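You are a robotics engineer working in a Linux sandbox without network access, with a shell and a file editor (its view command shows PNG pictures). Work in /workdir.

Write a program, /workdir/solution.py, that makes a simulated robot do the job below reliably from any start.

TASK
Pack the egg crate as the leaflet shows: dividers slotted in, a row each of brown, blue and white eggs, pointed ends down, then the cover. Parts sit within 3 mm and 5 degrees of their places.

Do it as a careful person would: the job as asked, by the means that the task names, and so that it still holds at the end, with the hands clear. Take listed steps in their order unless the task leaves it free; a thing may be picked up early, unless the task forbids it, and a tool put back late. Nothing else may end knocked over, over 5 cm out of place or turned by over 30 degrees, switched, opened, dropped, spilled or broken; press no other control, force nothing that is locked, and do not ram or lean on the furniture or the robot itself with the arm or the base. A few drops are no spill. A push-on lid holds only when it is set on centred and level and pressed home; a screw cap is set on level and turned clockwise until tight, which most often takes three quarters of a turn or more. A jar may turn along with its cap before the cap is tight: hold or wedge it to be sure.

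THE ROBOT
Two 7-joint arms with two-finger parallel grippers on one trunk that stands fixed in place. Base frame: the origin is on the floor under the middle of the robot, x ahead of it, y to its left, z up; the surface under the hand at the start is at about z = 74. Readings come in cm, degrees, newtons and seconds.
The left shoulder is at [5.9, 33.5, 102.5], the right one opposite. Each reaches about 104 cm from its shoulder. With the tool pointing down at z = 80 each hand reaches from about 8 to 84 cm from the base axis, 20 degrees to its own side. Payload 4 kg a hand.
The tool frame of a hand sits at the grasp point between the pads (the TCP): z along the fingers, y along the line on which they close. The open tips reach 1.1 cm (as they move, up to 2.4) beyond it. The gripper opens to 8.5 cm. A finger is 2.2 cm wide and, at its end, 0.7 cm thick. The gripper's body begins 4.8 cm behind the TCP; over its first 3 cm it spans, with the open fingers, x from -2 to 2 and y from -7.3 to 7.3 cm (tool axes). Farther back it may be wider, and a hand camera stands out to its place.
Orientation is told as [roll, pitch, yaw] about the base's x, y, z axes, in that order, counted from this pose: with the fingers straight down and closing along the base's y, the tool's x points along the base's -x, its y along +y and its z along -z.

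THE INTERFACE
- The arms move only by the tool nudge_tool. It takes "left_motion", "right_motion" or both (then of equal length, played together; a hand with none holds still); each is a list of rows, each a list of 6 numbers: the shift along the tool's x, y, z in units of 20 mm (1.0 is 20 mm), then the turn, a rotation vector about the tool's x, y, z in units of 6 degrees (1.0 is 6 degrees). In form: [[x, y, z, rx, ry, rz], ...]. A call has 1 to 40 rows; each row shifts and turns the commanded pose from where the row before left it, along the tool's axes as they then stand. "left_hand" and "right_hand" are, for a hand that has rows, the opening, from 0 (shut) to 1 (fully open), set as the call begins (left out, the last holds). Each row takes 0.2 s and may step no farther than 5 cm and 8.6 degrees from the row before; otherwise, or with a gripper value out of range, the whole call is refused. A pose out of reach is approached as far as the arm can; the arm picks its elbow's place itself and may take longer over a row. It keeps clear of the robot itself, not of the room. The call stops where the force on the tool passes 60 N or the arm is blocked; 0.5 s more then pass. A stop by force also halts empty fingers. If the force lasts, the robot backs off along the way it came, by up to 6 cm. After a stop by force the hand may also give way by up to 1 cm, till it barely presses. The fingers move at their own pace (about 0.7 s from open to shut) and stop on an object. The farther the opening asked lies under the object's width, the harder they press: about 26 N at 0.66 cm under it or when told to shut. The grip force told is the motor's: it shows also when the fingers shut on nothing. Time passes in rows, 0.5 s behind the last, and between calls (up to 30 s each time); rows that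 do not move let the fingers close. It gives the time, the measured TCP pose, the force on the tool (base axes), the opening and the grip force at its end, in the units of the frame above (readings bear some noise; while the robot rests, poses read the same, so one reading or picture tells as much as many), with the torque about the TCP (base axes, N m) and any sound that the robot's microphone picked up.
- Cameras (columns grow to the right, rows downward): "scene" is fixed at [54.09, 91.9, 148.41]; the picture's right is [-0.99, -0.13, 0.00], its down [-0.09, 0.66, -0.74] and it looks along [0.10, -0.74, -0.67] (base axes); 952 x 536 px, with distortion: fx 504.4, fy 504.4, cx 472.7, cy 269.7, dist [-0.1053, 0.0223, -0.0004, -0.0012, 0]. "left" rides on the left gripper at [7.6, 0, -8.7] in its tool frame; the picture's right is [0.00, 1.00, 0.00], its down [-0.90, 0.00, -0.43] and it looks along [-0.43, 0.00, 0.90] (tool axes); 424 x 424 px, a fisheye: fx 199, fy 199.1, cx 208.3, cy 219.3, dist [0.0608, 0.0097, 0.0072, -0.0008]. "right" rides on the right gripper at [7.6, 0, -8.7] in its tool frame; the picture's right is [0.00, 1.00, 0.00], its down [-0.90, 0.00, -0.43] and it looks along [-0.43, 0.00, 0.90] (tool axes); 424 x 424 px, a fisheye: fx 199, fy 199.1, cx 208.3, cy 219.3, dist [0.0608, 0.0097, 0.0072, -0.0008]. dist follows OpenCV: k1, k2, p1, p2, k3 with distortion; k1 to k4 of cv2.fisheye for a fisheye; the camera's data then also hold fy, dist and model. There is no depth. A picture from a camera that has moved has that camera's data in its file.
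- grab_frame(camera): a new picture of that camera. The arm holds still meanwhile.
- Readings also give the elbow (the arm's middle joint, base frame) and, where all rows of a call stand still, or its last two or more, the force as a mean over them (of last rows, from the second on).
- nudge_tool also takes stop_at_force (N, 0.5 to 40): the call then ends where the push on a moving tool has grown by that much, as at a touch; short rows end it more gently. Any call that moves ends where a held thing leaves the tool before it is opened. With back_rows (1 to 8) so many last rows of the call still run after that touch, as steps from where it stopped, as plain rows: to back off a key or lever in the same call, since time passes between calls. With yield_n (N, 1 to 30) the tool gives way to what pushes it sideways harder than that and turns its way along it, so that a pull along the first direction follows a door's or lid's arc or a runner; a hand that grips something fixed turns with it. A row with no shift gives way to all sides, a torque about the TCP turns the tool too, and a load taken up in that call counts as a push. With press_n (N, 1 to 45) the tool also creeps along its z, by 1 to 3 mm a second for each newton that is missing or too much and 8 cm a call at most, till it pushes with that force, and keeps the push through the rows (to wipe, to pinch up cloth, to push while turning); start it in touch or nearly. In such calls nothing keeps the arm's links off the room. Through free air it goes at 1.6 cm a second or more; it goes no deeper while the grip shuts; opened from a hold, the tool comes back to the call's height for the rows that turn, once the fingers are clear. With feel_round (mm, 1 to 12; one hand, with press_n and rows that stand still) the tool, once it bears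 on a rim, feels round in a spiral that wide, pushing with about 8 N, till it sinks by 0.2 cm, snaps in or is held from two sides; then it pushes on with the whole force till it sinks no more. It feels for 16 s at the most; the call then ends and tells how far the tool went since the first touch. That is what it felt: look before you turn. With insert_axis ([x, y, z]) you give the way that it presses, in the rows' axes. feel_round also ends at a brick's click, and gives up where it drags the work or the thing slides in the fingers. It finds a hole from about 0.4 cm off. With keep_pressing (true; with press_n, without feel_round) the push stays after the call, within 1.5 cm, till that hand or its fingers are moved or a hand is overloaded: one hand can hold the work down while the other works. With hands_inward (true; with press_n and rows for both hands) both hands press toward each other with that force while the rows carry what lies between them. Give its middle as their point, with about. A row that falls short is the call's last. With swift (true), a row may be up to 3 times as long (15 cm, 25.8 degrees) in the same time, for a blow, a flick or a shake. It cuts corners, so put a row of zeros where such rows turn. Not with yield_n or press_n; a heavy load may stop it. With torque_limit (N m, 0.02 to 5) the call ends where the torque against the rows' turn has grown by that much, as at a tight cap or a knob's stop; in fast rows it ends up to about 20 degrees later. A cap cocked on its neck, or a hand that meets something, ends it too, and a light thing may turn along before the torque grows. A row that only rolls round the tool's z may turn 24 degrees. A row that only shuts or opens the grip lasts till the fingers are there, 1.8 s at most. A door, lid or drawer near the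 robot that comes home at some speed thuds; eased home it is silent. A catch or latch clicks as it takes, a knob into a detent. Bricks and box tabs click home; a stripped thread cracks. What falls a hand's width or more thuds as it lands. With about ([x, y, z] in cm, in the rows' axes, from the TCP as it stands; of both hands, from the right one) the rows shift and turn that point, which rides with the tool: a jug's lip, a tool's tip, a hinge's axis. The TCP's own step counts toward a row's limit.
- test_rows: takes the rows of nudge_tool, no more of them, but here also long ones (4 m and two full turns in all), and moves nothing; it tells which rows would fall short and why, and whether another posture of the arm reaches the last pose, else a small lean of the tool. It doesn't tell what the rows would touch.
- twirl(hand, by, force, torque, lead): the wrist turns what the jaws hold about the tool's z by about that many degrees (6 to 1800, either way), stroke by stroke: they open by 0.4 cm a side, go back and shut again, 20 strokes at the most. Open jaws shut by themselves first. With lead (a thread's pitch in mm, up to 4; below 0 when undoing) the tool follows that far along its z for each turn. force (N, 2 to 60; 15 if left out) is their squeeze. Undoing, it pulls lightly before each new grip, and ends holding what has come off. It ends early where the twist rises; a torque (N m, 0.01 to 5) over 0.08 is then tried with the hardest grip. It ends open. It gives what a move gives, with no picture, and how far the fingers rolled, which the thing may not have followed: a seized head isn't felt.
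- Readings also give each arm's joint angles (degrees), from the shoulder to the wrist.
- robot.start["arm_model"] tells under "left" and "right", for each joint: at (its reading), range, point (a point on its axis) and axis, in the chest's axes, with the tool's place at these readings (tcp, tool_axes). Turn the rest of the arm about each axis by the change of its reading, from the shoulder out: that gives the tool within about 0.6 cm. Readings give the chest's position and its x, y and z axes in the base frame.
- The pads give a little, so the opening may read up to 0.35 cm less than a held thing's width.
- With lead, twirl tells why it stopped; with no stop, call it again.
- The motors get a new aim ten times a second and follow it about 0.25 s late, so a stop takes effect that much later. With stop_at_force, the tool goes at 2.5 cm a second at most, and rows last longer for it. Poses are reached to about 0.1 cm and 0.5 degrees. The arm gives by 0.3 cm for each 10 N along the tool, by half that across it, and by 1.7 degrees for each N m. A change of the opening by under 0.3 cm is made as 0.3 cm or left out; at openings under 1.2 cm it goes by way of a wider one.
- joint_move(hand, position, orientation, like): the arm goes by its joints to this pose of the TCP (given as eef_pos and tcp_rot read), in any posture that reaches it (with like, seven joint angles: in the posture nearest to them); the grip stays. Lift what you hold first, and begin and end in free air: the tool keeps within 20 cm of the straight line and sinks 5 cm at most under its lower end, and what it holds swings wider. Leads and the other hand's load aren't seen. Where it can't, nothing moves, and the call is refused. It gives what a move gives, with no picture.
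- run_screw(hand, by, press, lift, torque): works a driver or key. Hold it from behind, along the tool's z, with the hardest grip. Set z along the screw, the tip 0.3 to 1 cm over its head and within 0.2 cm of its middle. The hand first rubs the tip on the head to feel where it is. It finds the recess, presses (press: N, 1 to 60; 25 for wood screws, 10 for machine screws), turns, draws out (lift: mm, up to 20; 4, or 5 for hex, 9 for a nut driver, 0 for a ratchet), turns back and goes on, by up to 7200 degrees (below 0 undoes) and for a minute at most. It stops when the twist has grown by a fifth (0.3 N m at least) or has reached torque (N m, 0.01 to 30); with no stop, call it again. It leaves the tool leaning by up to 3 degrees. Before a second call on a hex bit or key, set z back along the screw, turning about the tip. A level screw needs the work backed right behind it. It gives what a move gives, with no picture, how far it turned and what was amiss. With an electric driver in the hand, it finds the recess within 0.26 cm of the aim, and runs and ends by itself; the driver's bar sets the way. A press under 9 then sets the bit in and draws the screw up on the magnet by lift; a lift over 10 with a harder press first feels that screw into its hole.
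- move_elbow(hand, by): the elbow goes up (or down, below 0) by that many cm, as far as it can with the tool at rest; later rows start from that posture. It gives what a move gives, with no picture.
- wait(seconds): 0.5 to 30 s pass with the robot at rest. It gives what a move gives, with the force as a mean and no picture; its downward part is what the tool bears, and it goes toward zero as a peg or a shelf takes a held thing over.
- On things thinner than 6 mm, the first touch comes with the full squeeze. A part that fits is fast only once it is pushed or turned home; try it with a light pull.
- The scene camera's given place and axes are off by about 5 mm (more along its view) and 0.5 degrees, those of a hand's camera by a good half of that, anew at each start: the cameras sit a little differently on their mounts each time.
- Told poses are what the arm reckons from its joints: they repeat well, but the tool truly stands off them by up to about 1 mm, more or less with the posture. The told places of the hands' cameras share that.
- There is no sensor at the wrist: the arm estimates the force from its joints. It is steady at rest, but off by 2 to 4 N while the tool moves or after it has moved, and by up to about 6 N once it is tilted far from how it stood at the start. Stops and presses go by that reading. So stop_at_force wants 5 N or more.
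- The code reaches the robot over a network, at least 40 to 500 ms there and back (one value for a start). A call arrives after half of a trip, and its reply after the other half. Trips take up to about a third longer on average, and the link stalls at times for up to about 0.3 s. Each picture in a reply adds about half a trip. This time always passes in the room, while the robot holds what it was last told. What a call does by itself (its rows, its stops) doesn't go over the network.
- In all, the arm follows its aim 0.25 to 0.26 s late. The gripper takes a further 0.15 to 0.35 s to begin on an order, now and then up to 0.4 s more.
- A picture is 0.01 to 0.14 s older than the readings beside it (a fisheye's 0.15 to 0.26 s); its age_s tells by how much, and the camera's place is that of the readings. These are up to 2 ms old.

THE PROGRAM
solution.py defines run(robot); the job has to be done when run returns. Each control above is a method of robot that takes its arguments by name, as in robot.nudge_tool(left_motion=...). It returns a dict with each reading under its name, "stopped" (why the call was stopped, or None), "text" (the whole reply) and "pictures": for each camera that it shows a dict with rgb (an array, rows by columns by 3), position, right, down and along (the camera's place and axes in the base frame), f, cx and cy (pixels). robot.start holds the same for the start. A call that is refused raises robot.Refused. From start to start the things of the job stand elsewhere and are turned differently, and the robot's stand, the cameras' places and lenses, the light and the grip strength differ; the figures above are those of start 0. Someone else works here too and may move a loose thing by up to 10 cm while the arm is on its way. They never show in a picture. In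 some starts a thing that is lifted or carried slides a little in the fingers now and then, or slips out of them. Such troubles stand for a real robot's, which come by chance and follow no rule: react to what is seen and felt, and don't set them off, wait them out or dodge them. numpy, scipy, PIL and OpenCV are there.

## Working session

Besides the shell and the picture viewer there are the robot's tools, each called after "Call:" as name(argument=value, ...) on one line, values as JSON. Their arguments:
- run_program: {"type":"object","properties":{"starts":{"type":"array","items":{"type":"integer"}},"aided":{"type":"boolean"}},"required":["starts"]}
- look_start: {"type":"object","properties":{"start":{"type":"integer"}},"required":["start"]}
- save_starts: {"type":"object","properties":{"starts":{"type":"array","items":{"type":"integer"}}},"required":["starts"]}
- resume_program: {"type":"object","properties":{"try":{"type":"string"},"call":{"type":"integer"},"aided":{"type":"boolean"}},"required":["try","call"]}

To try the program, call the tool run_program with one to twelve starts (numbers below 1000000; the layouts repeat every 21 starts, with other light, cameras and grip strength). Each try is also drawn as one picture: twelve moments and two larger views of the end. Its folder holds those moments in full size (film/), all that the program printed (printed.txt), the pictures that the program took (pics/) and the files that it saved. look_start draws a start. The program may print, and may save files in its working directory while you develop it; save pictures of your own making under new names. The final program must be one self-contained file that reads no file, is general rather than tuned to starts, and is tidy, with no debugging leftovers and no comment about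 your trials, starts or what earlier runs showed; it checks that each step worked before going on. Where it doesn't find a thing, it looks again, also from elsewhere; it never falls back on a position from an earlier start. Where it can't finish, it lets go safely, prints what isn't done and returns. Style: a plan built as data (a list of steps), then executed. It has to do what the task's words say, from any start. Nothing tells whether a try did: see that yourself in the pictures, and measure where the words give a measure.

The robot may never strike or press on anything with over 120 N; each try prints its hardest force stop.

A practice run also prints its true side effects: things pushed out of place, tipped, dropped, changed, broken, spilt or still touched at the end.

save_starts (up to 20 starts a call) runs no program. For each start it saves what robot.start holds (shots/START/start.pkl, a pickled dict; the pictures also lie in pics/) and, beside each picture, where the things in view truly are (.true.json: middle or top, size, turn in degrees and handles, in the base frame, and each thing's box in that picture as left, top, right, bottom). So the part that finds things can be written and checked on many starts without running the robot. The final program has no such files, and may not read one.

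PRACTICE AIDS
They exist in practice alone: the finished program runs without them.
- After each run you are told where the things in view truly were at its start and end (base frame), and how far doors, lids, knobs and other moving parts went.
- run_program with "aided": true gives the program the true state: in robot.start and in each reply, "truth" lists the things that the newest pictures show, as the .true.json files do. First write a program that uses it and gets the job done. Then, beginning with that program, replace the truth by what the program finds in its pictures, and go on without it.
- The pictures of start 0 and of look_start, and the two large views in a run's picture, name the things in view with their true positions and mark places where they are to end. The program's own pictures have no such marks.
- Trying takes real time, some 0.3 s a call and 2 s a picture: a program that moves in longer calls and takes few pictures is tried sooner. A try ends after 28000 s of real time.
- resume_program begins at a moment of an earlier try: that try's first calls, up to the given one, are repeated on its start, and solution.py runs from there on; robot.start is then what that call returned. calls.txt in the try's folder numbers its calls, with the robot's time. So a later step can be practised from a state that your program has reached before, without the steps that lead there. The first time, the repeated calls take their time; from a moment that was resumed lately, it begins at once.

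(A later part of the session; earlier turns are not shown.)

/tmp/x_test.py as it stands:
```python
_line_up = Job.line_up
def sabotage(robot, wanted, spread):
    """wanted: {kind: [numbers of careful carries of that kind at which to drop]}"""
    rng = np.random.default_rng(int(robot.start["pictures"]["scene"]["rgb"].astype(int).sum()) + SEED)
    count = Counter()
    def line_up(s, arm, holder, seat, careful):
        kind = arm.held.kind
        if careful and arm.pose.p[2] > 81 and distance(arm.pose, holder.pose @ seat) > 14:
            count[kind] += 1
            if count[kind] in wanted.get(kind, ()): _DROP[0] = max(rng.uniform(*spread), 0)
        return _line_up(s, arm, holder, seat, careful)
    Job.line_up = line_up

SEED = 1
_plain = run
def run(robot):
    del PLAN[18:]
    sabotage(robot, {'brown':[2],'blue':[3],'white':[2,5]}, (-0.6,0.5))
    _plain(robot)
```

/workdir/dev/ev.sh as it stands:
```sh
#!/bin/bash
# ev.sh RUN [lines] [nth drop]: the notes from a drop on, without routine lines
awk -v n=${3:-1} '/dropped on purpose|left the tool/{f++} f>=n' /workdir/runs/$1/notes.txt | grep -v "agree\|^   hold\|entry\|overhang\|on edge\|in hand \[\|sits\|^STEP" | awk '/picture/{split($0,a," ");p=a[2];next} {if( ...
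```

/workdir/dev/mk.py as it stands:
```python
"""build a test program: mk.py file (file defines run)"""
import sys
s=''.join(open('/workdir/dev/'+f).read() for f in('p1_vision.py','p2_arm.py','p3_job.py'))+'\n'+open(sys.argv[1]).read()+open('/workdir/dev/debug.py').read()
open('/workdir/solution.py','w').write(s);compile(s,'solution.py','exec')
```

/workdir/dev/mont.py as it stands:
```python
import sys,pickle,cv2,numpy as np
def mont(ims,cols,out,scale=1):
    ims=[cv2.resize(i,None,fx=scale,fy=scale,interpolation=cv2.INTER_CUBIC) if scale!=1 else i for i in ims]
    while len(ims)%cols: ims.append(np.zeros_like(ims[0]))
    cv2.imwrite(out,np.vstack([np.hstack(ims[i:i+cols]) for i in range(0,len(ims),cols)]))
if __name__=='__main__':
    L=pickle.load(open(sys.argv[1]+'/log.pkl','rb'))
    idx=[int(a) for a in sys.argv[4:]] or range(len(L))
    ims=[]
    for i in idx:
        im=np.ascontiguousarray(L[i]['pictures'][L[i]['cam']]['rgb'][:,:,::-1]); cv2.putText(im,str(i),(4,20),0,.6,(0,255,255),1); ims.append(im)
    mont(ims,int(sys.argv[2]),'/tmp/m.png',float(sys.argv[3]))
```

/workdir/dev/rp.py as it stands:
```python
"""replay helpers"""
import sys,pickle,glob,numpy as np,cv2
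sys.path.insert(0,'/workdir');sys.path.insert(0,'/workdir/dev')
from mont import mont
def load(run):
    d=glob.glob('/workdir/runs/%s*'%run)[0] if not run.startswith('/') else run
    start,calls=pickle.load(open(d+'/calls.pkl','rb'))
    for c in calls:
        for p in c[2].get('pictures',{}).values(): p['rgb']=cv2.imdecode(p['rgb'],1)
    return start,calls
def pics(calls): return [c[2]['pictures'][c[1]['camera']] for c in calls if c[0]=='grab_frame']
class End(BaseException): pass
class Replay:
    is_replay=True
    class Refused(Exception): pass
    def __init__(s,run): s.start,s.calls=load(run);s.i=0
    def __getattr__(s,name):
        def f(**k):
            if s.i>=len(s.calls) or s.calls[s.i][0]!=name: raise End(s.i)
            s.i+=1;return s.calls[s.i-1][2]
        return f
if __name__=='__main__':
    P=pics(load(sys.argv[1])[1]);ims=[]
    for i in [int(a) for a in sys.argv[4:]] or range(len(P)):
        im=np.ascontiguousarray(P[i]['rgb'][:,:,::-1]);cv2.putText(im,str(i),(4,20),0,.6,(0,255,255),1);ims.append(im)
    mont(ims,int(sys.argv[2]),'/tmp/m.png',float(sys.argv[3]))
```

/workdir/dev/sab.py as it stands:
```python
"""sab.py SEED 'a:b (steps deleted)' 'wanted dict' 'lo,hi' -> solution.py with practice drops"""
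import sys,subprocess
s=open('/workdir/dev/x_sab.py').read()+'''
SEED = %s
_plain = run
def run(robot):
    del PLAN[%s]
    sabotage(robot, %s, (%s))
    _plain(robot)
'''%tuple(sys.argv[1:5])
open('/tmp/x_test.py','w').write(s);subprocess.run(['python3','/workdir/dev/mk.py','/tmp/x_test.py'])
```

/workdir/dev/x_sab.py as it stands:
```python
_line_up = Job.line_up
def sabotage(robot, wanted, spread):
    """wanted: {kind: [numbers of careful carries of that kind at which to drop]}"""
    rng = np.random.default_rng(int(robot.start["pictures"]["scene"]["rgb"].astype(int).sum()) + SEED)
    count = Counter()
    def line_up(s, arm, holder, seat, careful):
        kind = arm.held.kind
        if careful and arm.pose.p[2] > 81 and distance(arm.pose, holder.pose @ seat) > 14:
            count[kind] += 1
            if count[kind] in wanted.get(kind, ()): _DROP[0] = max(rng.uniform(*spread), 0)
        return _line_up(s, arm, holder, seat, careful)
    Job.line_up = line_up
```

```bash
cd /workdir; for s in 7 12 15; do echo == $s; grep "LEFT AT\|recognise\|ends lead\|PRINT\|!!\|\.\. call\|rest " runs/025_start$s/notes.txt | grep -v "practice" | sed 's/\[0\..*//; s/-0\..*\]//' | cut -c1-125 | awk '/LEFT AT/{n++} n<4 || k++<7' ; done
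```

```text
== 7
   !! call 45 t=82.8 stopped: stopped in row 5 (right hand): the force on the tool changed by as much as was asked; the comma
LEFT AT <93.00 -15.00 79.00 y12.0 t135.0> right
   recognise brown evidence 0.71 <83.50 -10.66 75.87 y84.3 t73.0> score 0.61 <82.79 -10.61 76.32 y59.4 t81.4> 
   ends lead 0.76
   recognise brown evidence 0.71 <82.23 -10.03 76.13 y38.9 t24.1> score 0.62 <82.92 -10.61 76.18 y47.7 t78.2> [ 0.51  0.18  0
   ends lead 1.51
   rest 17.7 <-2.49 -6.40 3.57 y0.0 t35.0>
   recognise brown evidence 0.61 <63.25 -14.64 78.28 y76.9 t70.9> score 0.64 <63.07 -14.53 77.75 y141.4 t32.1> 
   ends lead 0.98
LEFT AT <85.00 8.00 79.00 y27.7 t135.0> right
   recognise brown evidence 0.77 <84.32 4.91 76.34 y22.6 t5.5> score 0.67 <84.08 4.69 76.23 y-25.1 t78.0> 
   ends lead 0.77
   recognise brown evidence 0.71 <84.42 5.65 75.65 y
   ends lead 1.25
   rest 13.9 <-3.62 -6.40 3.66 y0.0 t20.0>
   !! call 161 t=283.3 stopped: stopped in row 13 (right hand): the force on the tool changed by as much as was asked; the co
   recognise brown evidence 0.63 <62.06 -15.38 78.34 y33.3 t13.7> score 0.77 <62.21 -15.33 77.74 y-133.8 t23.0> 
   ends lead 0.55
LEFT AT <92.00 -30.00 79.00 y2.4 t135.0> right
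   recognise brown evidence 0.77 <89.85 -30.42 75.88 y13.9 t32.0> score 0.59 <89.59 -30.26 76.31 y-72.4 t75.7> 
   ends lead 0.27
   recognise brown evidence 0.71 <89.51 -30.44 76.37 y-35.0 t29.4> score 0.57 <89.74 -30.23 76.20 y-71.5 t78.9> 
   ends lead 1.45
   rest 13.9 <-3.62 -6.40 3.66 y0.0 t20.0>
   recognise brown evidence 0.63 <62.18 -15.40 78.26 y51.5 t94.3> score 0.76 <62.22 -15.28 77.79 y-131.5 t21.6> 
   ends lead 0.59
   .. call 286 right hand out of reach, approached as far as the arm can: row 4 (row 4: joint 4 at its end (1 is at the shoul
   .. call 287 heard: thud, thud, thud, thud
LEFT AT <50.00 -38.00 79.00 y-5.8 t135.0> right
   recognise brown evidence 0.05 <60.16 -15.62 75.42 y3.0 t59.3> score 
   recognise brown evidence 0.06 <65.45 -12.69 75.42 y0.7 t44.3> score 
   recognise brown evidence 0.03 <59.39 -26.60 76.03 y-7.1 t55.8> score 
   recognise brown evidence 0.04 <60.05 -14.70 75.21 y5.4 t44.4> score 
   recognise brown evidence 0.05 <65.48 -12.83 75.32 y-4.7 t54.8> score 
   recognise brown evidence 0.03 <64.76 11.02 79.12 y0.1 t171.5> score 0.37 <65.12 12.43 78.41 y-145.1 t36.1> [ 0.16  0.2  
== 12
LEFT AT <93.00 -15.00 79.00 y12.0 t135.0> right
   recognise brown evidence 0.59 <89.83 -18.39 76.08 y72.4 t101.9> score 0.37 <90.59 -18.67 76.02 y71.6 t90.1> 
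   recognise brown evidence 0.17 <65.65 -13.63 75.40 y85.0 t119.0> score 
   recognise brown evidence 0.22 <50.27 -14.64 77.13 y91.6 t149.8> score 0.22 <50.30 -15.01 78.22 y-141.9 t108.6> [ 0.17  0.1
   recognise brown evidence 0.60 <89.96 -18.34 76.11 y17.2 t63.6> score 0.48 <90.73 -18.64 76.20 y73.5 t110.0> 
   ends lead 0.05
   recognise brown evidence 0.70 <90.33 -18.53 76.36 y9.7 t62.0> score 0.66 <90.35 -18.60 76.24 y-113.9 t75.5> 
   ends lead 1.13
   rest 15.8 <-3.81 -6.40 3.60 y0.0 t30.0>
   recognise brown evidence 0.53 <61.71 -16.09 78.20 y56.3 t49.2> score 0.60 <62.15 -16.13 77.75 y-66.8 t30.6> 
   ends lead 0.37
LEFT AT <85.00 8.00 79.00 y27.6 t135.0> right
   recognise brown evidence 0.75 <84.60 2.54 76.60 y-17.5 t98.3> score 0.58 <84.75 2.60 76.17 y-61.3 t84.7> 
   ends lead 0.55
   recognise brown evidence 0.71 <85.33 2.88 76.58 y-29.9 t20.1> score 0.62 <84.82 2.28 76.09 y-61.5 t88.6> [
   ends lead 1.28
   rest 15.7 <-3.81 -6.40 3.60 y0.0 t30.0>
   recognise brown evidence 0.52 <61.80 -15.94 78.32 y73.3 t56.0> score 0.58 <62.21 -16.11 77.81 y-67.3 t28.8> 
   ends lead 0.26
LEFT AT <92.00 -30.00 79.00 y2.3 t135.0> right
   recognise brown evidence 0.76 <90.00 -30.42 76.21 y49.6 t169.6> score 0.51 <90.43 -30.40 76.17 y79.0 t114.6> 
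   ends lead 0.17
   recognise brown evidence 0.72 <89.76 -30.23 76.55 y77.2 t7.9> score 0.66 <90.06 -30.36 76.18 y-87.1 t74.8> 
   ends lead 1.15
   rest 15.7 <-3.81 -6.40 3.60 y0.0 t30.0>
   recognise brown evidence 0.52 <61.85 -15.95 78.47 y55.4 t36.7> score 0.62 <62.13 -16.14 77.77 y-131.7 t32.7> 
   ends lead 0.36
   .. call 290 right hand out of reach, approached as far as the arm can: row 3 (row 3: joint 4 at its end (1 is at the shoul
LEFT AT <50.00 -38.00 79.00 y-5.8 t135.0> right
   recognise brown evidence 0.68 <47.98 -37.74 75.55 y39.7 t75.9> score 0.65 <47.66 -37.74 76.16 y-93.4 t82.5> 
   ends lead 0.59
   recognise brown evidence 0.70 <48.09 -37.49 76.56 y-79.3 t174.4> score 0.69 <47.70 -37.63 76.23 y-106.4 t75.4> [
   ends lead 1.39
   !! joint move from [-79.2, 53.1, -103.9, 115.3, -111.9, -66.6, 136.8]
   !! joint move to [-64.5, 13.1, -47.1, 115.8, 1.8, 31.6, 18.8]
== 15
   !! call 43 t=97.2 stopped: stopped in row 9 (right hand): the force on the tool changed by as much as was asked; the comma
LEFT AT <93.00 -15.00 79.00 y11.9 t135.0> right
   recognise brown evidence 0.64 <82.30 -27.97 75.77 y77.0 t161.9> score 0.58 <81.20 -27.65 76.23 y-153.6 t77.4> 
   ends lead 0.20
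   recognise brown evidence 0.71 <81.80 -27.97 76.25 y-158.3 t83.9> score 0.60 <81.25 -27.48 76.15 y-138.0 t78.1> [
   ends lead 1.52
   rest 19.7 <-4.09 -5.98 3.48 y-0.0 t52.8>
   !! call 76 t=162.1 stopped: stopped in row 13 (right hand): the force on the tool changed by as much as was asked; the com
   recognise brown evidence 0.60 <61.59 -15.62 78.34 y38.3 t99.6> score 0.59 <61.65 -15.62 77.68 y-81.0 t53.4> 
   ends lead 0.91
LEFT AT <85.00 8.00 79.00 y27.6 t135.0> right
   recognise brown evidence 0.72 <85.05 6.24 76.76 y26.7 t98.9> score 0.58 <84.89 6.30 76.10 y-58.1 t88.5> 
   ends lead 0.64
   recognise brown evidence 0.69 <85.53 6.93 75.82 y-87.4 t110.2> score 0.76 <84.87 6.35 76.05 y-56.4 t88.5> [
   ends lead 1.26
   rest 19.1 <-4.14 -6.40 3.49 y0.0 t50.0>
   recognise brown evidence 0.61 <61.84 -15.86 78.17 y45.7 t11.0> score 0.53 <61.97 -16.05 77.58 y-26.6 t51.0> 
   ends lead 0.99
LEFT AT <92.00 -30.00 79.00 y2.3 t135.0> right
   recognise brown evidence 0.77 <89.65 -30.10 76.17 y24.5 t27.6> score 0.57 <89.76 -29.96 76.25 y-90.2 t75.1> 
   ends lead 0.28
   recognise brown evidence 0.71 <90.77 -29.73 76.24 y-116.9 t19.2> score 0.62 <89.79 -29.78 76.15 y-85.6 t78.1> [
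   ends lead 1.41
   rest 15.6 <-3.81 -6.40 3.60 y0.0 t30.0>
   !! call 235 t=494.2 stopped: stopped in row 12 (right hand): the force on the tool changed by as much as was asked; the co
   recognise brown evidence 0.61 <61.97 -15.64 78.34 y42.3 t23.9> score 0.52 <62.23 -15.83 77.73 y-129.3 t23.5> 
   ends lead 0.65
   .. call 280 right hand out of reach, approached as far as the arm can: row 5 (row 5: joint 4 at its end (1 is at the shoul
   .. call 281 heard: thud, thud
LEFT AT <50.00 -38.00 79.00 y-5.9 t135.0> right
   recognise brown evidence 0.14 <60.17 -15.30 75.39 y-2.6 t49.4> score 
   recognise brown evidence 0.14 <65.29 -13.50 75.48 y-2.9 t24.1> score 
   recognise brown evidence 0.14 <52.14 -10.47 75.21 y9.0 t138.2> score 0.04 <52.17 -10.34 75.55 y-121.6 t39.7> [
   recognise brown evidence 0.14 <52.33 -10.43 75.34 y16.7 t34.8> score 0.10 <52.28 -10.58 75.83 y-5.3 t133.9> [ 0.04 
   recognise brown evidence 0.14 <60.04 -15.39 75.52 y1.6 t133.1> score 
   recognise brown evidence 0.13 <52.81 -11.16 76.03 y15.4 t14.0> score 0.14 <52.86 -10.80 76.24 y141.1 t106.5> [
```

```bash
cd /workdir; python3 dev/sab.py 2 "5:" "{'long':[1,3],'short':[1,3]}" "0.1,0.7"
```

```text
(no output)
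```

Call:
run_program(starts=[1,6,10,11,18,19])

```text
start 1: the program ran to its end; ended at 136 s after 66 calls; force stops 0; side effects: none; picture: runs/026_start1/film.png
truly, at the start (base frame, cm): egg crate middle [72.5, 17.6, 75.7], turned -93.0 degrees; long divider middle [50.4, 41.5, 75.7], turned -74.0 degrees; long divider middle [53.7, 42.4, 75.7], turned -74.0 degrees; short divider middle [47.8, 1.2, 75.7], turned -101.0 degrees; short divider middle [51.2, 0.6, 75.7], turned -101.0 degrees; short divider middle [54.5, -0.1, 75.7], turned -101.0 degrees; white egg middle [70.3, -23.7, 77.4], turned -88.0 degrees; white egg middle [63.2, -4.7, 77.4], turned -88.0 degrees; white egg middle [76.4, -17.1, 77.4], turned -88.0 degrees; white egg middle [69.8, -10.9, 77.4], turned -88.0 degrees; blue egg middle [63.6, -17.5, 77.4], turned -88.0 degrees; blue egg middle [76.7, -23.5, 77.4], turned -88.0 degrees; blue egg middle [69.6, -4.5, 77.4], turned -88.0 degrees; blue egg middle [76.2, -10.7, 77.4], turned -88.0 degrees; brown egg middle [70.0, -17.3, 77.4], turned -88.0 degrees; brown egg middle [63.4, -11.1, 77.4], turned -88.0 degrees
truly, at the end (base frame, cm): egg crate middle [70.4, 13.6, 75.7], turned -94.0 degrees; long divider middle [50.5, 41.5, 75.7], turned -74.0 degrees; long divider middle [67.7, 28.4, 78.0], turned -81.0 degrees; short divider middle [47.8, 1.2, 75.7], turned -101.0 degrees; short divider middle [51.2, 0.6, 75.7], turned -101.0 degrees; short divider middle [54.5, -0.1, 75.7], turned -101.0 degrees; white egg middle [70.3, -23.7, 77.4], turned -88.0 degrees; white egg middle [63.2, -4.7, 77.4], turned -88.0 degrees; white egg middle [76.4, -17.1, 77.4], turned -88.0 degrees; white egg middle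 [69.8, -10.9, 77.4], turned -88.0 degrees; blue egg middle [63.6, -17.5, 77.4], turned -88.0 degrees; blue egg middle [76.7, -23.5, 77.4], turned -88.0 degrees; blue egg middle [69.6, -4.5, 77.4], turned -88.0 degrees; blue egg middle [76.2, -10.7, 77.4], turned -88.0 degrees; brown egg middle [70.0, -17.3, 77.4], turned -88.0 degrees; brown egg middle [63.4, -11.1, 77.4], turned -88.0 degrees
Not done: far long divider, near long divider, middle short divider, right short divider, left short divider

start 6: the program ran to its end; ended at 600 s after 344 calls; force stops 0; side effects: none; picture: runs/026_start6/film.png
truly, at the start (base frame, cm): egg crate middle [69.4, 17.1, 75.7], turned -95.0 degrees; long divider middle [50.4, 33.0, 75.7], turned -86.0 degrees; long divider middle [53.8, 33.3, 75.7], turned -86.0 degrees; short divider middle [46.8, -10.4, 75.7], turned -79.0 degrees; short divider middle [50.1, -9.8, 75.7], turned -79.0 degrees; short divider middle [53.5, -9.2, 75.7], turned -79.0 degrees; white egg middle [67.8, -22.5, 77.4], turned -91.0 degrees; white egg middle [61.7, -3.2, 77.4], turned -91.0 degrees; white egg middle [74.3, -16.2, 77.4], turned -91.0 degrees; white egg middle [68.0, -9.7, 77.4], turned -91.0 degrees; blue egg middle [61.5, -16.0, 77.4], turned -91.0 degrees; blue egg middle [74.2, -22.6, 77.4], turned -91.0 degrees; blue egg middle [68.1, -3.3, 77.4], turned -91.0 degrees; blue egg middle [74.4, -9.8, 77.4], turned -91.0 degrees; brown egg middle [67.9, -16.1, 77.4], turned -91.0 degrees; brown egg middle [61.6, -9.6, 77.4], turned -91.0 degrees
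truly, at the end (base frame, cm): egg crate middle [69.5, 17.3, 75.7], turned -95.0 degrees; long divider middle [66.7, 17.6, 76.5], turned -95.0 degrees; long divider middle [72.3, 17.1, 76.5], turned -95.0 degrees; short divider middle [69.0, 11.7, 76.5], turned -5.0 degrees; short divider middle [69.4, 17.3, 76.5], turned -5.0 degrees; short divider middle [70.0, 22.9, 76.5], turned -5.0 degrees; white egg middle [67.8, -22.5, 77.4], turned -91.0 degrees; white egg middle [61.7, -3.2, 77.4], turned -91.0 degrees; white egg middle [74.3, -16.2, 77.4], turned -91.0 degrees; white egg middle [68.0, -9.7, 77.4], turned -91.0 degrees; blue egg middle [61.5, -16.0, 77.4], turned -91.0 degrees; blue egg middle [74.2, -22.6, 77.4], turned -91.0 degrees; blue egg middle [68.1, -3.3, 77.4], turned -91.0 degrees; blue egg middle [74.4, -9.8, 77.4], turned -91.0 degrees; brown egg middle [67.9, -16.1, 77.4], turned -91.0 degrees; brown egg middle [61.6, -9.6, 77.4], turned -91.0 degrees

start 10: the program ran to its end; ended at 748 s after 378 calls; force stops 0; side effects: none; picture: runs/026_start10/film.png
truly, at the start (base frame, cm): egg crate middle [73.4, 17.1, 75.7], turned -86.0 degrees; long divider middle [49.9, 42.9, 75.7], turned -81.0 degrees; long divider middle [53.3, 43.4, 75.7], turned -81.0 degrees; short divider middle [47.1, 0.8, 75.7], turned -90.0 degrees; short divider middle [50.5, 0.8, 75.7], turned -90.0 degrees; short divider middle [53.9, 0.9, 75.7], turned -90.0 degrees; white egg middle [68.7, -28.0, 77.4], turned -96.0 degrees; white egg middle [64.4, -8.2, 77.4], turned -96.0 degrees; white egg middle [75.8, -22.4, 77.4], turned -96.0 degrees; white egg middle [70.1, -15.3, 77.4], turned -96.0 degrees; blue egg middle [63.0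, -20.9, 77.4], turned -96.0 degrees; blue egg middle [75.0, -28.7, 77.4], turned -96.0 degrees; blue egg middle [70.8, -8.9, 77.4], turned -96.0 degrees; blue egg middle [76.5, -16.0, 77.4], turned -96.0 degrees; brown egg middle [69.4, -21.7, 77.4], turned -96.0 degrees; brown egg middle [63.7, -14.6, 77.4], turned -96.0 degrees
truly, at the end (base frame, cm): egg crate middle [74.0, 16.5, 75.7], turned -87.0 degrees; long divider middle [71.2, 16.4, 76.5], turned 93.0 degrees; long divider middle [76.8, 16.6, 76.5], turned 93.0 degrees; short divider middle [74.3, 10.9, 76.5], turned -177.0 degrees; short divider middle [74.0, 16.5, 76.5], turned -177.0 degrees; short divider middle [73.7, 22.1, 76.5], turned 3.0 degrees; white egg middle [68.7, -28.0, 77.4], turned -96.0 degrees; white egg middle [64.4, -8.2, 77.4], turned -96.0 degrees; white egg middle [75.8, -22.4, 77.4], turned -96.0 degrees; white egg middle [70.1, -15.3, 77.4], turned -96.0 degrees; blue egg middle [63.0, -20.9, 77.4], turned -96.0 degrees; blue egg middle [75.0, -28.7, 77.4], turned -96.0 degrees; blue egg middle [70.8, -8.9, 77.4], turned -96.0 degrees; blue egg middle [76.5, -16.0, 77.4], turned -96.0 degrees; brown egg middle [69.4, -21.7, 77.4], turned -96.0 degrees; brown egg middle [63.7, -14.6, 77.4], turned -96.0 degrees

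start 11: the program ran to its end; ended at 568 s after 240 calls; force stops 0; side effects: none; picture: runs/026_start11/film.png
truly, at the start (base frame, cm): egg crate middle [73.0, 12.7, 75.7], turned -86.0 degrees; long divider middle [48.2, 35.3, 75.7], turned -92.0 degrees; long divider middle [51.6, 35.2, 75.7], turned -92.0 degrees; short divider middle [48.3, 0.1, 75.7], turned -109.0 degrees; short divider middle [51.5, -1.0, 75.7], turned -109.0 degrees; short divider middle [54.7, -2.1, 75.7], turned -109.0 degrees; white egg middle [70.6, -28.6, 77.4], turned -95.0 degrees; white egg middle [66.0, -8.9, 77.4], turned -95.0 degrees; white egg middle [77.5, -22.8, 77.4], turned -95.0 degrees; white egg middle [71.8, -15.8, 77.4], turned -95.0 degrees; blue egg middle [64.8, -21.6, 77.4], turned -95.0 degrees; blue egg middle [76.9, -29.2, 77.4], turned -95.0 degrees; blue egg middle [72.4, -9.5, 77.4], turned -95.0 degrees; blue egg middle [78.1, -16.4, 77.4], turned -95.0 degrees; brown egg middle [71.2, -22.2, 77.4], turned -95.0 degrees; brown egg middle [65.4, -15.3, 77.4], turned -95.0 degrees
truly, at the end (base frame, cm): egg crate middle [73.0, 12.7, 75.7], turned -86.0 degrees; long divider middle [75.8, 12.9, 76.5], turned -86.0 degrees; long divider middle [51.8, 35.0, 76.1], turned -94.0 degrees; short divider middle [48.3, 0.1, 75.7], turned -109.0 degrees; short divider middle [51.5, -1.0, 75.7], turned -109.0 degrees; short divider middle [54.7, -2.1, 75.7], turned -109.0 degrees; white egg middle [70.6, -28.6, 77.4], turned -95.0 degrees; white egg middle [66.0, -8.9, 77.4], turned -95.0 degrees; white egg middle [77.5, -22.8, 77.4], turned -95.0 degrees; white egg middle [71.8, -15.8, 77.4], turned -95.0 degrees; blue egg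 middle [64.8, -21.6, 77.4], turned -95.0 degrees; blue egg middle [76.9, -29.2, 77.4], turned -95.0 degrees; blue egg middle [72.4, -9.5, 77.4], turned -95.0 degrees; blue egg middle [78.1, -16.4, 77.4], turned -95.0 degrees; brown egg middle [71.2, -22.2, 77.4], turned -95.0 degrees; brown egg middle [65.4, -15.3, 77.4], turned -95.0 degrees
Not done: near long divider, middle short divider, right short divider, left short divider

start 18: the program ran to its end; ended at 731 s after 382 calls; force stops 0; side effects: none; picture: runs/026_start18/film.png
truly, at the start (base frame, cm): egg crate middle [73.9, 14.5, 75.7], turned -89.0 degrees; long divider middle [51.3, 25.6, 75.7], turned -70.0 degrees; long divider middle [54.5, 26.7, 75.7], turned -70.0 degrees; short divider middle [49.7, -4.9, 75.7], turned -106.0 degrees; short divider middle [53.0, -5.8, 75.7], turned -106.0 degrees; short divider middle [56.3, -6.7, 75.7], turned -106.0 degrees; white egg middle [71.3, -27.1, 77.4], turned -91.0 degrees; white egg middle [65.4, -7.7, 77.4], turned -91.0 degrees; white egg middle [77.9, -20.8, 77.4], turned -91.0 degrees; white egg middle [71.6, -14.3, 77.4], turned -91.0 degrees; blue egg middle [65.1, -20.5, 77.4], turned -91.0 degrees; blue egg middle [77.7, -27.2, 77.4], turned -91.0 degrees; blue egg middle [71.8, -7.9, 77.4], turned -91.0 degrees; blue egg middle [78.0, -14.4, 77.4], turned -91.0 degrees; brown egg middle [71.5, -20.7, 77.4], turned -91.0 degrees; brown egg middle [65.2, -14.1, 77.4], turned -91.0 degrees
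truly, at the end (base frame, cm): egg crate middle [73.2, 10.5, 75.7], turned -91.0 degrees; long divider middle [70.5, 10.6, 76.5], turned -91.0 degrees; long divider middle [76.1, 10.5, 76.5], turned -91.0 degrees; short divider middle [49.5, -4.9, 75.7], turned -105.0 degrees; short divider middle [73.3, 10.5, 76.5], turned -1.0 degrees; short divider middle [60.9, 3.6, 74.2], turned -92.0 degrees; white egg middle [71.3, -27.1, 77.4], turned -91.0 degrees; white egg middle [65.4, -7.7, 77.4], turned -91.0 degrees; white egg middle [77.9, -20.8, 77.4], turned -91.0 degrees; white egg middle [71.6, -14.3, 77.4], turned -91.0 degrees; blue egg middle [65.1, -20.5, 77.4], turned -91.0 degrees; blue egg middle [77.7, -27.2, 77.4], turned -91.0 degrees; blue egg middle [71.8, -7.9, 77.4], turned -91.0 degrees; blue egg middle [78.0, -14.4, 77.4], turned -91.0 degrees; brown egg middle [71.5, -20.7, 77.4], turned -91.0 degrees; brown egg middle [65.2, -14.1, 77.4], turned -91.0 degrees
Not done: right short divider, left short divider

start 19: the program ran to its end; ended at 753 s after 416 calls; force stops 0; side effects: none; picture: runs/026_start19/film.png
truly, at the start (base frame, cm): egg crate middle [69.9, 12.8, 75.7], turned -95.0 degrees; long divider middle [47.5, 24.3, 75.7], turned -90.0 degrees; long divider middle [50.9, 24.4, 75.7], turned -90.0 degrees; short divider middle [46.8, -0.1, 75.7], turned -86.0 degrees; short divider middle [50.2, 0.1, 75.7], turned -86.0 degrees; short divider middle [53.6, 0.4, 75.7], turned -86.0 degrees; white egg middle [68.2, -27.6, 77.4], turned -103.0 degrees; white egg middle [66.1, -7.5, 77.4], turned -103.0 degrees; white egg middle [75.8, -22.7, 77.4], turned -103.0 degrees; white egg middle [70.9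, -15.1, 77.4], turned -103.0 degrees; blue egg middle [63.3, -19.9, 77.4], turned -103.0 degrees; blue egg middle [74.4, -29.0, 77.4], turned -103.0 degrees; blue egg middle [72.3, -8.8, 77.4], turned -103.0 degrees; blue egg middle [77.2, -16.5, 77.4], turned -103.0 degrees; brown egg middle [69.5, -21.3, 77.4], turned -103.0 degrees; brown egg middle [64.7, -13.7, 77.4], turned -103.0 degrees
truly, at the end (base frame, cm): egg crate middle [69.8, 12.8, 75.7], turned -95.0 degrees; long divider middle [67.0, 13.0, 76.5], turned -95.0 degrees; long divider middle [72.6, 12.5, 76.5], turned -95.0 degrees; short divider middle [69.4, 7.2, 76.5], turned -4.0 degrees; short divider middle [69.8, 12.8, 76.5], turned -5.0 degrees; short divider middle [70.3, 18.3, 76.5], turned -5.0 degrees; white egg middle [68.2, -27.6, 77.4], turned -103.0 degrees; white egg middle [66.1, -7.5, 77.4], turned -103.0 degrees; white egg middle [75.8, -22.7, 77.4], turned -103.0 degrees; white egg middle [70.9, -15.1, 77.4], turned -103.0 degrees; blue egg middle [63.3, -19.9, 77.4], turned -103.0 degrees; blue egg middle [74.4, -29.0, 77.4], turned -103.0 degrees; blue egg middle [72.3, -8.8, 77.4], turned -103.0 degrees; blue egg middle [77.2, -16.5, 77.4], turned -103.0 degrees; brown egg middle [69.5, -21.3, 77.4], turned -103.0 degrees; brown egg middle [64.7, -13.7, 77.4], turned -103.0 degrees
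```

```bash
cd /workdir; echo == 1; W=190 dev/ev.sh 026_start1 16; tail -12 runs/026_start1/notes.txt | cut -c1-200; echo == 11; grep "PRINT\|!!" runs/026_start11/notes.txt | cut -c1-120 | uniq -c | head -30; echo == 18; grep "PRINT\|!!" runs/026_start18/notes.txt | cut -c1-120 | uniq -c | head -40
```

```text
== 1
   !! dropped on purpose at <69.72 26.65 85.18 y-89.5 t165.0>
PRINT far long divider: it is not in the hand
[17]   recognise long evidence 0.65 <67.67 29.18 78.17 y-82.2 t19.0> score 0.46 <67.74 28.47 78.02 y-81.3 t89.7> [ 0.07  0.46  0.32  0.42 -0.09]
   notch lead -38.1
   option 19.56 left turn 0 grip 3.8 <-3.00 -2.34 0.00 y0.0 t90.0> (3.4000000000000004, False) <67.35 31.15 80.69 y-81.3 t173.3>
[18]   measure long <67.73 28.49 78.02 y-81.3 t90.3> 0.94/193 True
   hand over inf <-2.93 -1.81 0.00 y0.0 t90.0> <-10.00 0.00 1.52 y0.0 t180.0> <62.80 -6.44 95.00 y-125.0 t0.0>
PRINT far long divider: the other hand cannot take it
   hand over inf <-2.93 -1.81 0.00 y0.0 t90.0> <-10.00 0.00 1.52 y0.0 t180.0> <62.80 -6.44 95.00 y-125.0 t0.0>
PRINT far long divider: the other hand cannot take it
   hand over inf <-2.93 -1.81 0.00 y0.0 t90.0> <-10.00 0.00 1.52 y0.0 t180.0> <62.80 -6.44 95.00 y-125.0 t0.0>
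PRINT far long divider: the other hand cannot take it
   hand over inf <-2.93 -1.81 0.00 y0.0 t90.0> <-10.00 0.00 1.52 y0.0 t180.0> <62.80 -6.44 95.00 y-125.0 t0.0>
PRINT far long divider: the other hand cannot take it
   hand over inf <-2.93 -1.81 0.00 y0.0 t90.0> <-10.00 0.00 1.52 y0.0 t180.0> <62.80 -6.44 95.00 y-125.0 t0.0>
PRINT far long divider: the other hand cannot take it
   hold 1.8 23.7 [-0.9  0.1 -0.5]
   hand over inf <-2.93 -1.81 0.00 y0.0 t90.0> <-10.00 0.00 1.52 y0.0 t180.0> <62.80 -6.44 95.00 y-125.0 t0.0>
PRINT far long divider: the other hand cannot take it
STEP far long divider
   hold 1.8 23.7 [-0.9  0.1 -0.5]
   hand over inf <-2.93 -1.81 0.00 y0.0 t90.0> <-10.00 0.00 1.52 y0.0 t180.0> <62.80 -6.44 95.00 y-125.0 t0.0>
PRINT far long divider: the other hand cannot take it
PRINT Stopped: gave up on the far long divider
   hold 1.8 23.7 [-0.9  0.1 -0.5]
   hand over inf <-2.93 -1.81 0.00 y0.0 t90.0> <-10.00 0.00 1.52 y0.0 t180.0> <62.80 -6.44 95.00 y-125.0 t0.0>
   !! call 62 t=127.2 stopped: stopped in row 17 (left hand): the force on the tool changed by as much as was asked; the commanded pose now lies on the row's line, as far along as the tool got
PRINT Not done: far long divider, near long divider, middle short divider, right short divider, left short divider
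== 11
      1    !! dropped on purpose at <67.36 25.83 85.02 y-35.5 t165.1>
      1 PRINT far long divider: it is not in the hand
      1    !! call 58 t=127.8 stopped: stopped in row 9 (left hand): the force on the tool changed by as much as was asked; the 
      1    !! joint move from [-28.9, 61.7, -57.4, 144.9, -4.7, -86.2, 111.1]
      1    !! joint move to [-69.3, 16.0, -47.5, 112.8, 2.4, 33.3, 23.8]
      1    !! dropped on purpose at <57.52 30.39 84.72 y30.0 t165.0>
      1 PRINT near long divider: it is not in the hand
      1    !! joint move from [-33.3, 86.3, -85.8, 144.9, -13.8, -96.6, 143.6]
      1    !! joint move to [-65.2, 13.1, -48.1, 115.9, 3.0, 31.4, 17.7]
      1    !! call 163 t=393.6 stopped: stopped in row 11 (left hand): the force on the tool changed by as much as was asked; th
     15 PRINT near long divider: it was not where it had been
      1 PRINT Stopped: gave up on the near long divider
      1 PRINT Not done: near long divider, middle short divider, right short divider, left short divider
== 18
      1    !! dropped on purpose at <64.71 25.90 84.82 y-78.4 t145.1>
      1 PRINT far long divider: it is not in the hand
      1    !! dropped on purpose at <67.11 21.25 84.90 y-85.0 t165.1>
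      1 PRINT near long divider: it is not in the hand
      1    !! dropped on purpose at <63.18 7.10 85.06 y-23.7 t163.9>
      1 PRINT middle short divider: it is not in the hand
      1    !! dropped on purpose at <59.78 -2.12 84.72 y-67.5 t164.0>
      1 PRINT right short divider: it is not in the hand
      1    !! call 271 t=507.2 stopped: stopped in row 7 (left hand): the force on the tool changed by as much as was asked; the
      1    !! call 329 t=631.0 stopped: stopped in row 7 (left hand): the force on the tool changed by as much as was asked; the
      1    !! call 342 t=655.6 stopped: stopped in row 8 (left hand): the force on the tool changed by as much as was asked; the
      1    !! call 356 t=681.8 stopped: stopped in row 8 (left hand): the force on the tool changed by as much as was asked; the
      1    !! call 369 t=706.3 stopped: stopped in row 7 (left hand): the force on the tool changed by as much as was asked; the
      1 PRINT Stopped: gave up on the right short divider
      1 PRINT Not done: right short divider, left short divider
```

```bash
cd /workdir; echo == 11; grep -n "" runs/026_start11/notes.txt | awk -F: '/call 163/{f=1} f' | cut -c1-170 | head -34; echo ...; grep -n "option\|hand over\|taker\|rest \|recognise\|back down" runs/026_start11/notes.txt | cut -c1-190 | head -18; echo == 18; W=190 dev/ev.sh 026_start18 24 4
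```

```text
== 11
161:   !! call 163 t=393.6 stopped: stopped in row 11 (left hand): the force on the tool changed by as much as was asked; the commanded pose now lies on the row's line, a
162:   back down [ 0.01 -0.11  0.51] [-1.7 -1.   0.5]
163:   hold 0.4 17.5 [-1.7 -1.   0.5]
164:STEP near long divider
165:INSPECT
166:  [picture 35 left call 168]
167:  [picture 36 left call 170]
168:  [picture 37 left call 172]
169:  [picture 38 left call 174]
170:   agree crate <73.08 12.75 73.98 y-86.3 t0.0> 0.80/715 bare 0.00
171:   sits long 0.95
172:STEP near long divider
173:   option 6.25 left turn 0 grip 0.0 <-0.60 -0.00 1.73 y0.0 t165.0> (2.0, True) <51.71 34.59 77.41 y86.6 t165.0>
174:  [picture 39 left call 176]
175:   agree long rack <50.07 35.37 73.98 y-93.8 t0.0> 0.47/190 bare 0.04
176:   agree long rack <50.07 35.37 73.98 y-93.8 t0.0> 0.47/190 bare 0.04
177:   agree long rack <50.38 39.96 73.98 y-93.7 t0.0> 0.28/252 bare 0.31
178:   agree long rack <50.47 41.37 73.98 y-93.8 t0.0> 0.25/280 bare 0.39
179:   agree long rack <50.18 38.05 73.98 y-94.4 t0.0> 0.27/238 bare 0.23
180:  [picture 40 left call 178]
181:   agree long rack <50.05 35.38 73.98 y-93.0 t0.0> 0.35/187 bare 0.02
182:   agree long rack <50.05 35.38 73.98 y-93.0 t0.0> 0.35/187 bare 0.02
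183:   agree long rack <49.81 33.90 73.98 y-91.3 t0.0> 0.28/182 bare 0.08
184:   agree long rack <49.89 36.74 73.98 y-91.2 t0.0> 0.31/185 bare 0.08
185:   agree long rack <50.37 38.74 73.98 y-94.7 t0.0> 0.17/189 bare 0.20
186:  [picture 41 left call 180]
187:   agree long rack <50.14 35.44 73.98 y-94.5 t0.0> 0.61/308 bare 0.04
188:   agree long rack <50.14 35.44 73.98 y-94.5 t0.0> 0.61/308 bare 0.04
189:   agree long rack <50.24 36.69 73.98 y-94.6 t0.0> 0.51/308 bare 0.10
190:   agree long rack <49.15 35.33 73.98 y-83.1 t0.0> 0.15/309 bare 0.14
191:   agree long rack <50.49 40.15 73.98 y-94.4 t0.0> 0.36/323 bare 0.28
192:PRINT near long divider: it was not where it had been
193:STEP near long divider
194:   option 6.23 left turn 0 grip 0.0 <-0.60 -0.00 1.73 y0.0 t165.0> (2.0, True) <51.79 34.71 77.41 y85.5 t165.0>
...
53:   option 6.42 left turn 180 grip 0.0 <-0.60 -0.00 1.73 y0.0 t165.0> (2.0, True) <48.49 34.76 77.43 y87.0 t165.0>
71:   recognise long evidence 0.73 <65.94 28.82 74.50 y-9.2 t162.7> score 0.51 <65.71 28.84 74.16 y-9.1 t90.0> [-0.04  0.51  0.41  0.37 -0.03]
74:   option 21.72 left turn 0 grip 5.5 <-10.00 -2.34 0.00 y0.0 t90.0> (3.4000000000000004, False) <55.84 30.41 76.51 y-9.1 t179.9>
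82:   hand over 7.2 <-10.00 -2.24 0.00 y0.0 t90.0> <9.60 -0.00 1.73 y180.0 t165.0> <59.10 -12.48 95.00 y-125.0 t0.0>
84:   taker 0.4 [1.3 1.6 1.2] [-2.5  3.4 -1. ]
88:   rest 0.7 <0.00 -1.70 1.70 y0.0 t0.0>
92:   back down [ 0.    0.01 -0.02] [0.3 1.  3.3]
102:   option 6.41 left turn 180 grip 0.0 <-0.60 -0.00 1.73 y0.0 t165.0> (2.0, True) <48.16 34.72 77.46 y87.7 t165.0>
124:   option 6.26 left turn 180 grip 0.0 <-0.60 -0.00 1.73 y0.0 t165.0> (2.0, True) <51.49 34.71 77.41 y87.5 t165.0>
141:   recognise long evidence 0.81 <56.01 32.77 74.57 y79.5 t165.2> score 0.65 <56.10 32.99 74.19 y79.2 t90.3> [ 0.23  0.65  0.36  0.46 -0.06]
144:   option 20.02 right turn 0 grip 6.0 <-8.61 2.55 0.00 y15.0 t90.0> (3.4000000000000004, False) <54.50 24.52 76.70 y79.2 t164.8>
151:   hand over 6.3 <-8.58 2.49 0.00 y15.0 t90.0> <0.00 0.00 1.52 y180.0 t180.0> <62.40 11.92 95.00 y110.0 t0.0>
153:   taker 0.4 [-0.1 -0.6  2.8] [-0.1  0.1  0.6]
157:   rest 2.6 <0.00 1.70 1.70 y0.0 t0.0>
162:   back down [ 0.01 -0.11  0.51] [-1.7 -1.   0.5]
173:   option 6.25 left turn 0 grip 0.0 <-0.60 -0.00 1.73 y0.0 t165.0> (2.0, True) <51.71 34.59 77.41 y86.6 t165.0>
194:   option 6.23 left turn 0 grip 0.0 <-0.60 -0.00 1.73 y0.0 t165.0> (2.0, True) <51.79 34.71 77.41 y85.5 t165.0>
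209:   option 6.27 left turn 0 grip 0.0 <-0.60 -0.00 1.73 y0.0 t165.0> (2.0, True) <51.56 34.69 77.41 y88.3 t165.0>
== 18
   !! dropped on purpose at <59.78 -2.12 84.72 y-67.5 t164.0>
PRINT right short divider: it is not in the hand
[73]   recognise short evidence 0.75 <60.80 -3.20 74.54 y-92.7 t15.3> score 0.69 <60.50 -3.41 74.28 y-91.9 t90.3> [0.17 0.69 0.44 0.48 0.04]
   notch lead -17.9
   drag 2.0 [0.  1.6 0. ] left <60.31 -3.36 76.89 y-15.0 t175.0> <60.50 -3.41 74.28 y-91.9 t89.7>
   dragged <60.33 -2.14 76.87 y-15.2 t174.7> [ 0.2 -5.2  7.5]
[77]   recognise short evidence 0.72 <60.78 -2.04 74.50 y-91.3 t16.3> score 0.59 <60.54 -2.18 74.23 y-91.8 t90.6> [ 0.09  0.59  0.3   0.38 -0.  ]
   notch lead -19.6
   drag 7.1 [0.  1.6 0. ] left <60.35 -2.13 76.84 y-15.0 t175.0> <60.54 -2.18 74.23 y-91.8 t89.4>
   !! call 271 t=507.2 stopped: stopped in row 7 (left hand): the force on the tool changed by as much as was asked; the commanded pose now lies on the row's line, as far along as the tool g
   dragged <60.44 -0.97 76.86 y-15.2 t174.4> [ 0.8 -4.8  6.9]
[81]   recognise short evidence 0.70 <60.85 -0.62 74.47 y-90.4 t16.6> score 0.66 <60.63 -1.02 74.29 y-91.8 t90.0> [0.14 0.66 0.38 0.44 0.04]
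   notch lead -19.0
   drag 9.3 [0.  1.6 0. ] right <60.43 -1.02 76.90 y0.0 t175.0> <60.63 -1.02 74.29 y-91.8 t90.0>
   dragged <60.70 0.34 76.86 y-0.5 t174.6> [ 0.1 -3.4  6.9]
[85]   recognise short evidence 0.70 <61.05 0.50 74.48 y-90.3 t14.1> score 0.68 <60.87 0.25 74.32 y-91.9 t90.4> [ 0.09  0.68  0.33  0.47 -0.05]
   notch lead -22.1
   drag 2.2 [0.  1.6 0. ] left <60.67 0.25 76.93 y0.0 t175.0> <60.87 0.25 74.32 y-91.9 t89.6>
   dragged <60.84 1.33 76.85 y0.1 t174.4> [ 0.5 -5.3  6.8]
[89]   recognise short evidence 0.66 <61.06 0.80 74.51 y-95.0 t12.3> score 0.62 <61.04 1.22 74.18 y-92.1 t90.3> [-0.2   0.62  0.38  0.35  0.04]
   notch lead -14.9
   drag 1.5 [0.  1.6 0. ] right <60.85 1.17 76.78 y15.0 t175.0> <61.04 1.22 74.18 y-92.1 t89.7>
   dragged <60.95 2.62 76.84 y14.9 t175.3> [ 0.1 -3.1  6.6]
[93]   recognise short evidence 0.70 <61.34 1.85 74.52 y-94.0 t16.2> score 0.61 <61.19 2.33 74.17 y-92.1 t90.4> [ 0.06  0.61  0.42  0.34 -0.05]
```

```bash
cd /workdir; python3 dev/rp.py 026_start11 4 0.95 34 39 40 41; cp /tmp/m.png /tmp/m1.png; python3 dev/rp.py 026_start18 4 0.95 70 72 73 94; cp /tmp/m.png /tmp/m2.png;  python3 dev/rp.py 026_start1 4 0.95 14 16 17 18; python3 -c "
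import cv2,numpy as np
cv2.imwrite('/tmp/m.png',np.vstack([cv2.imread('/tmp/%s.png'%n) for n in('m1','m2','m')]))"
```

```text
(no output)
```

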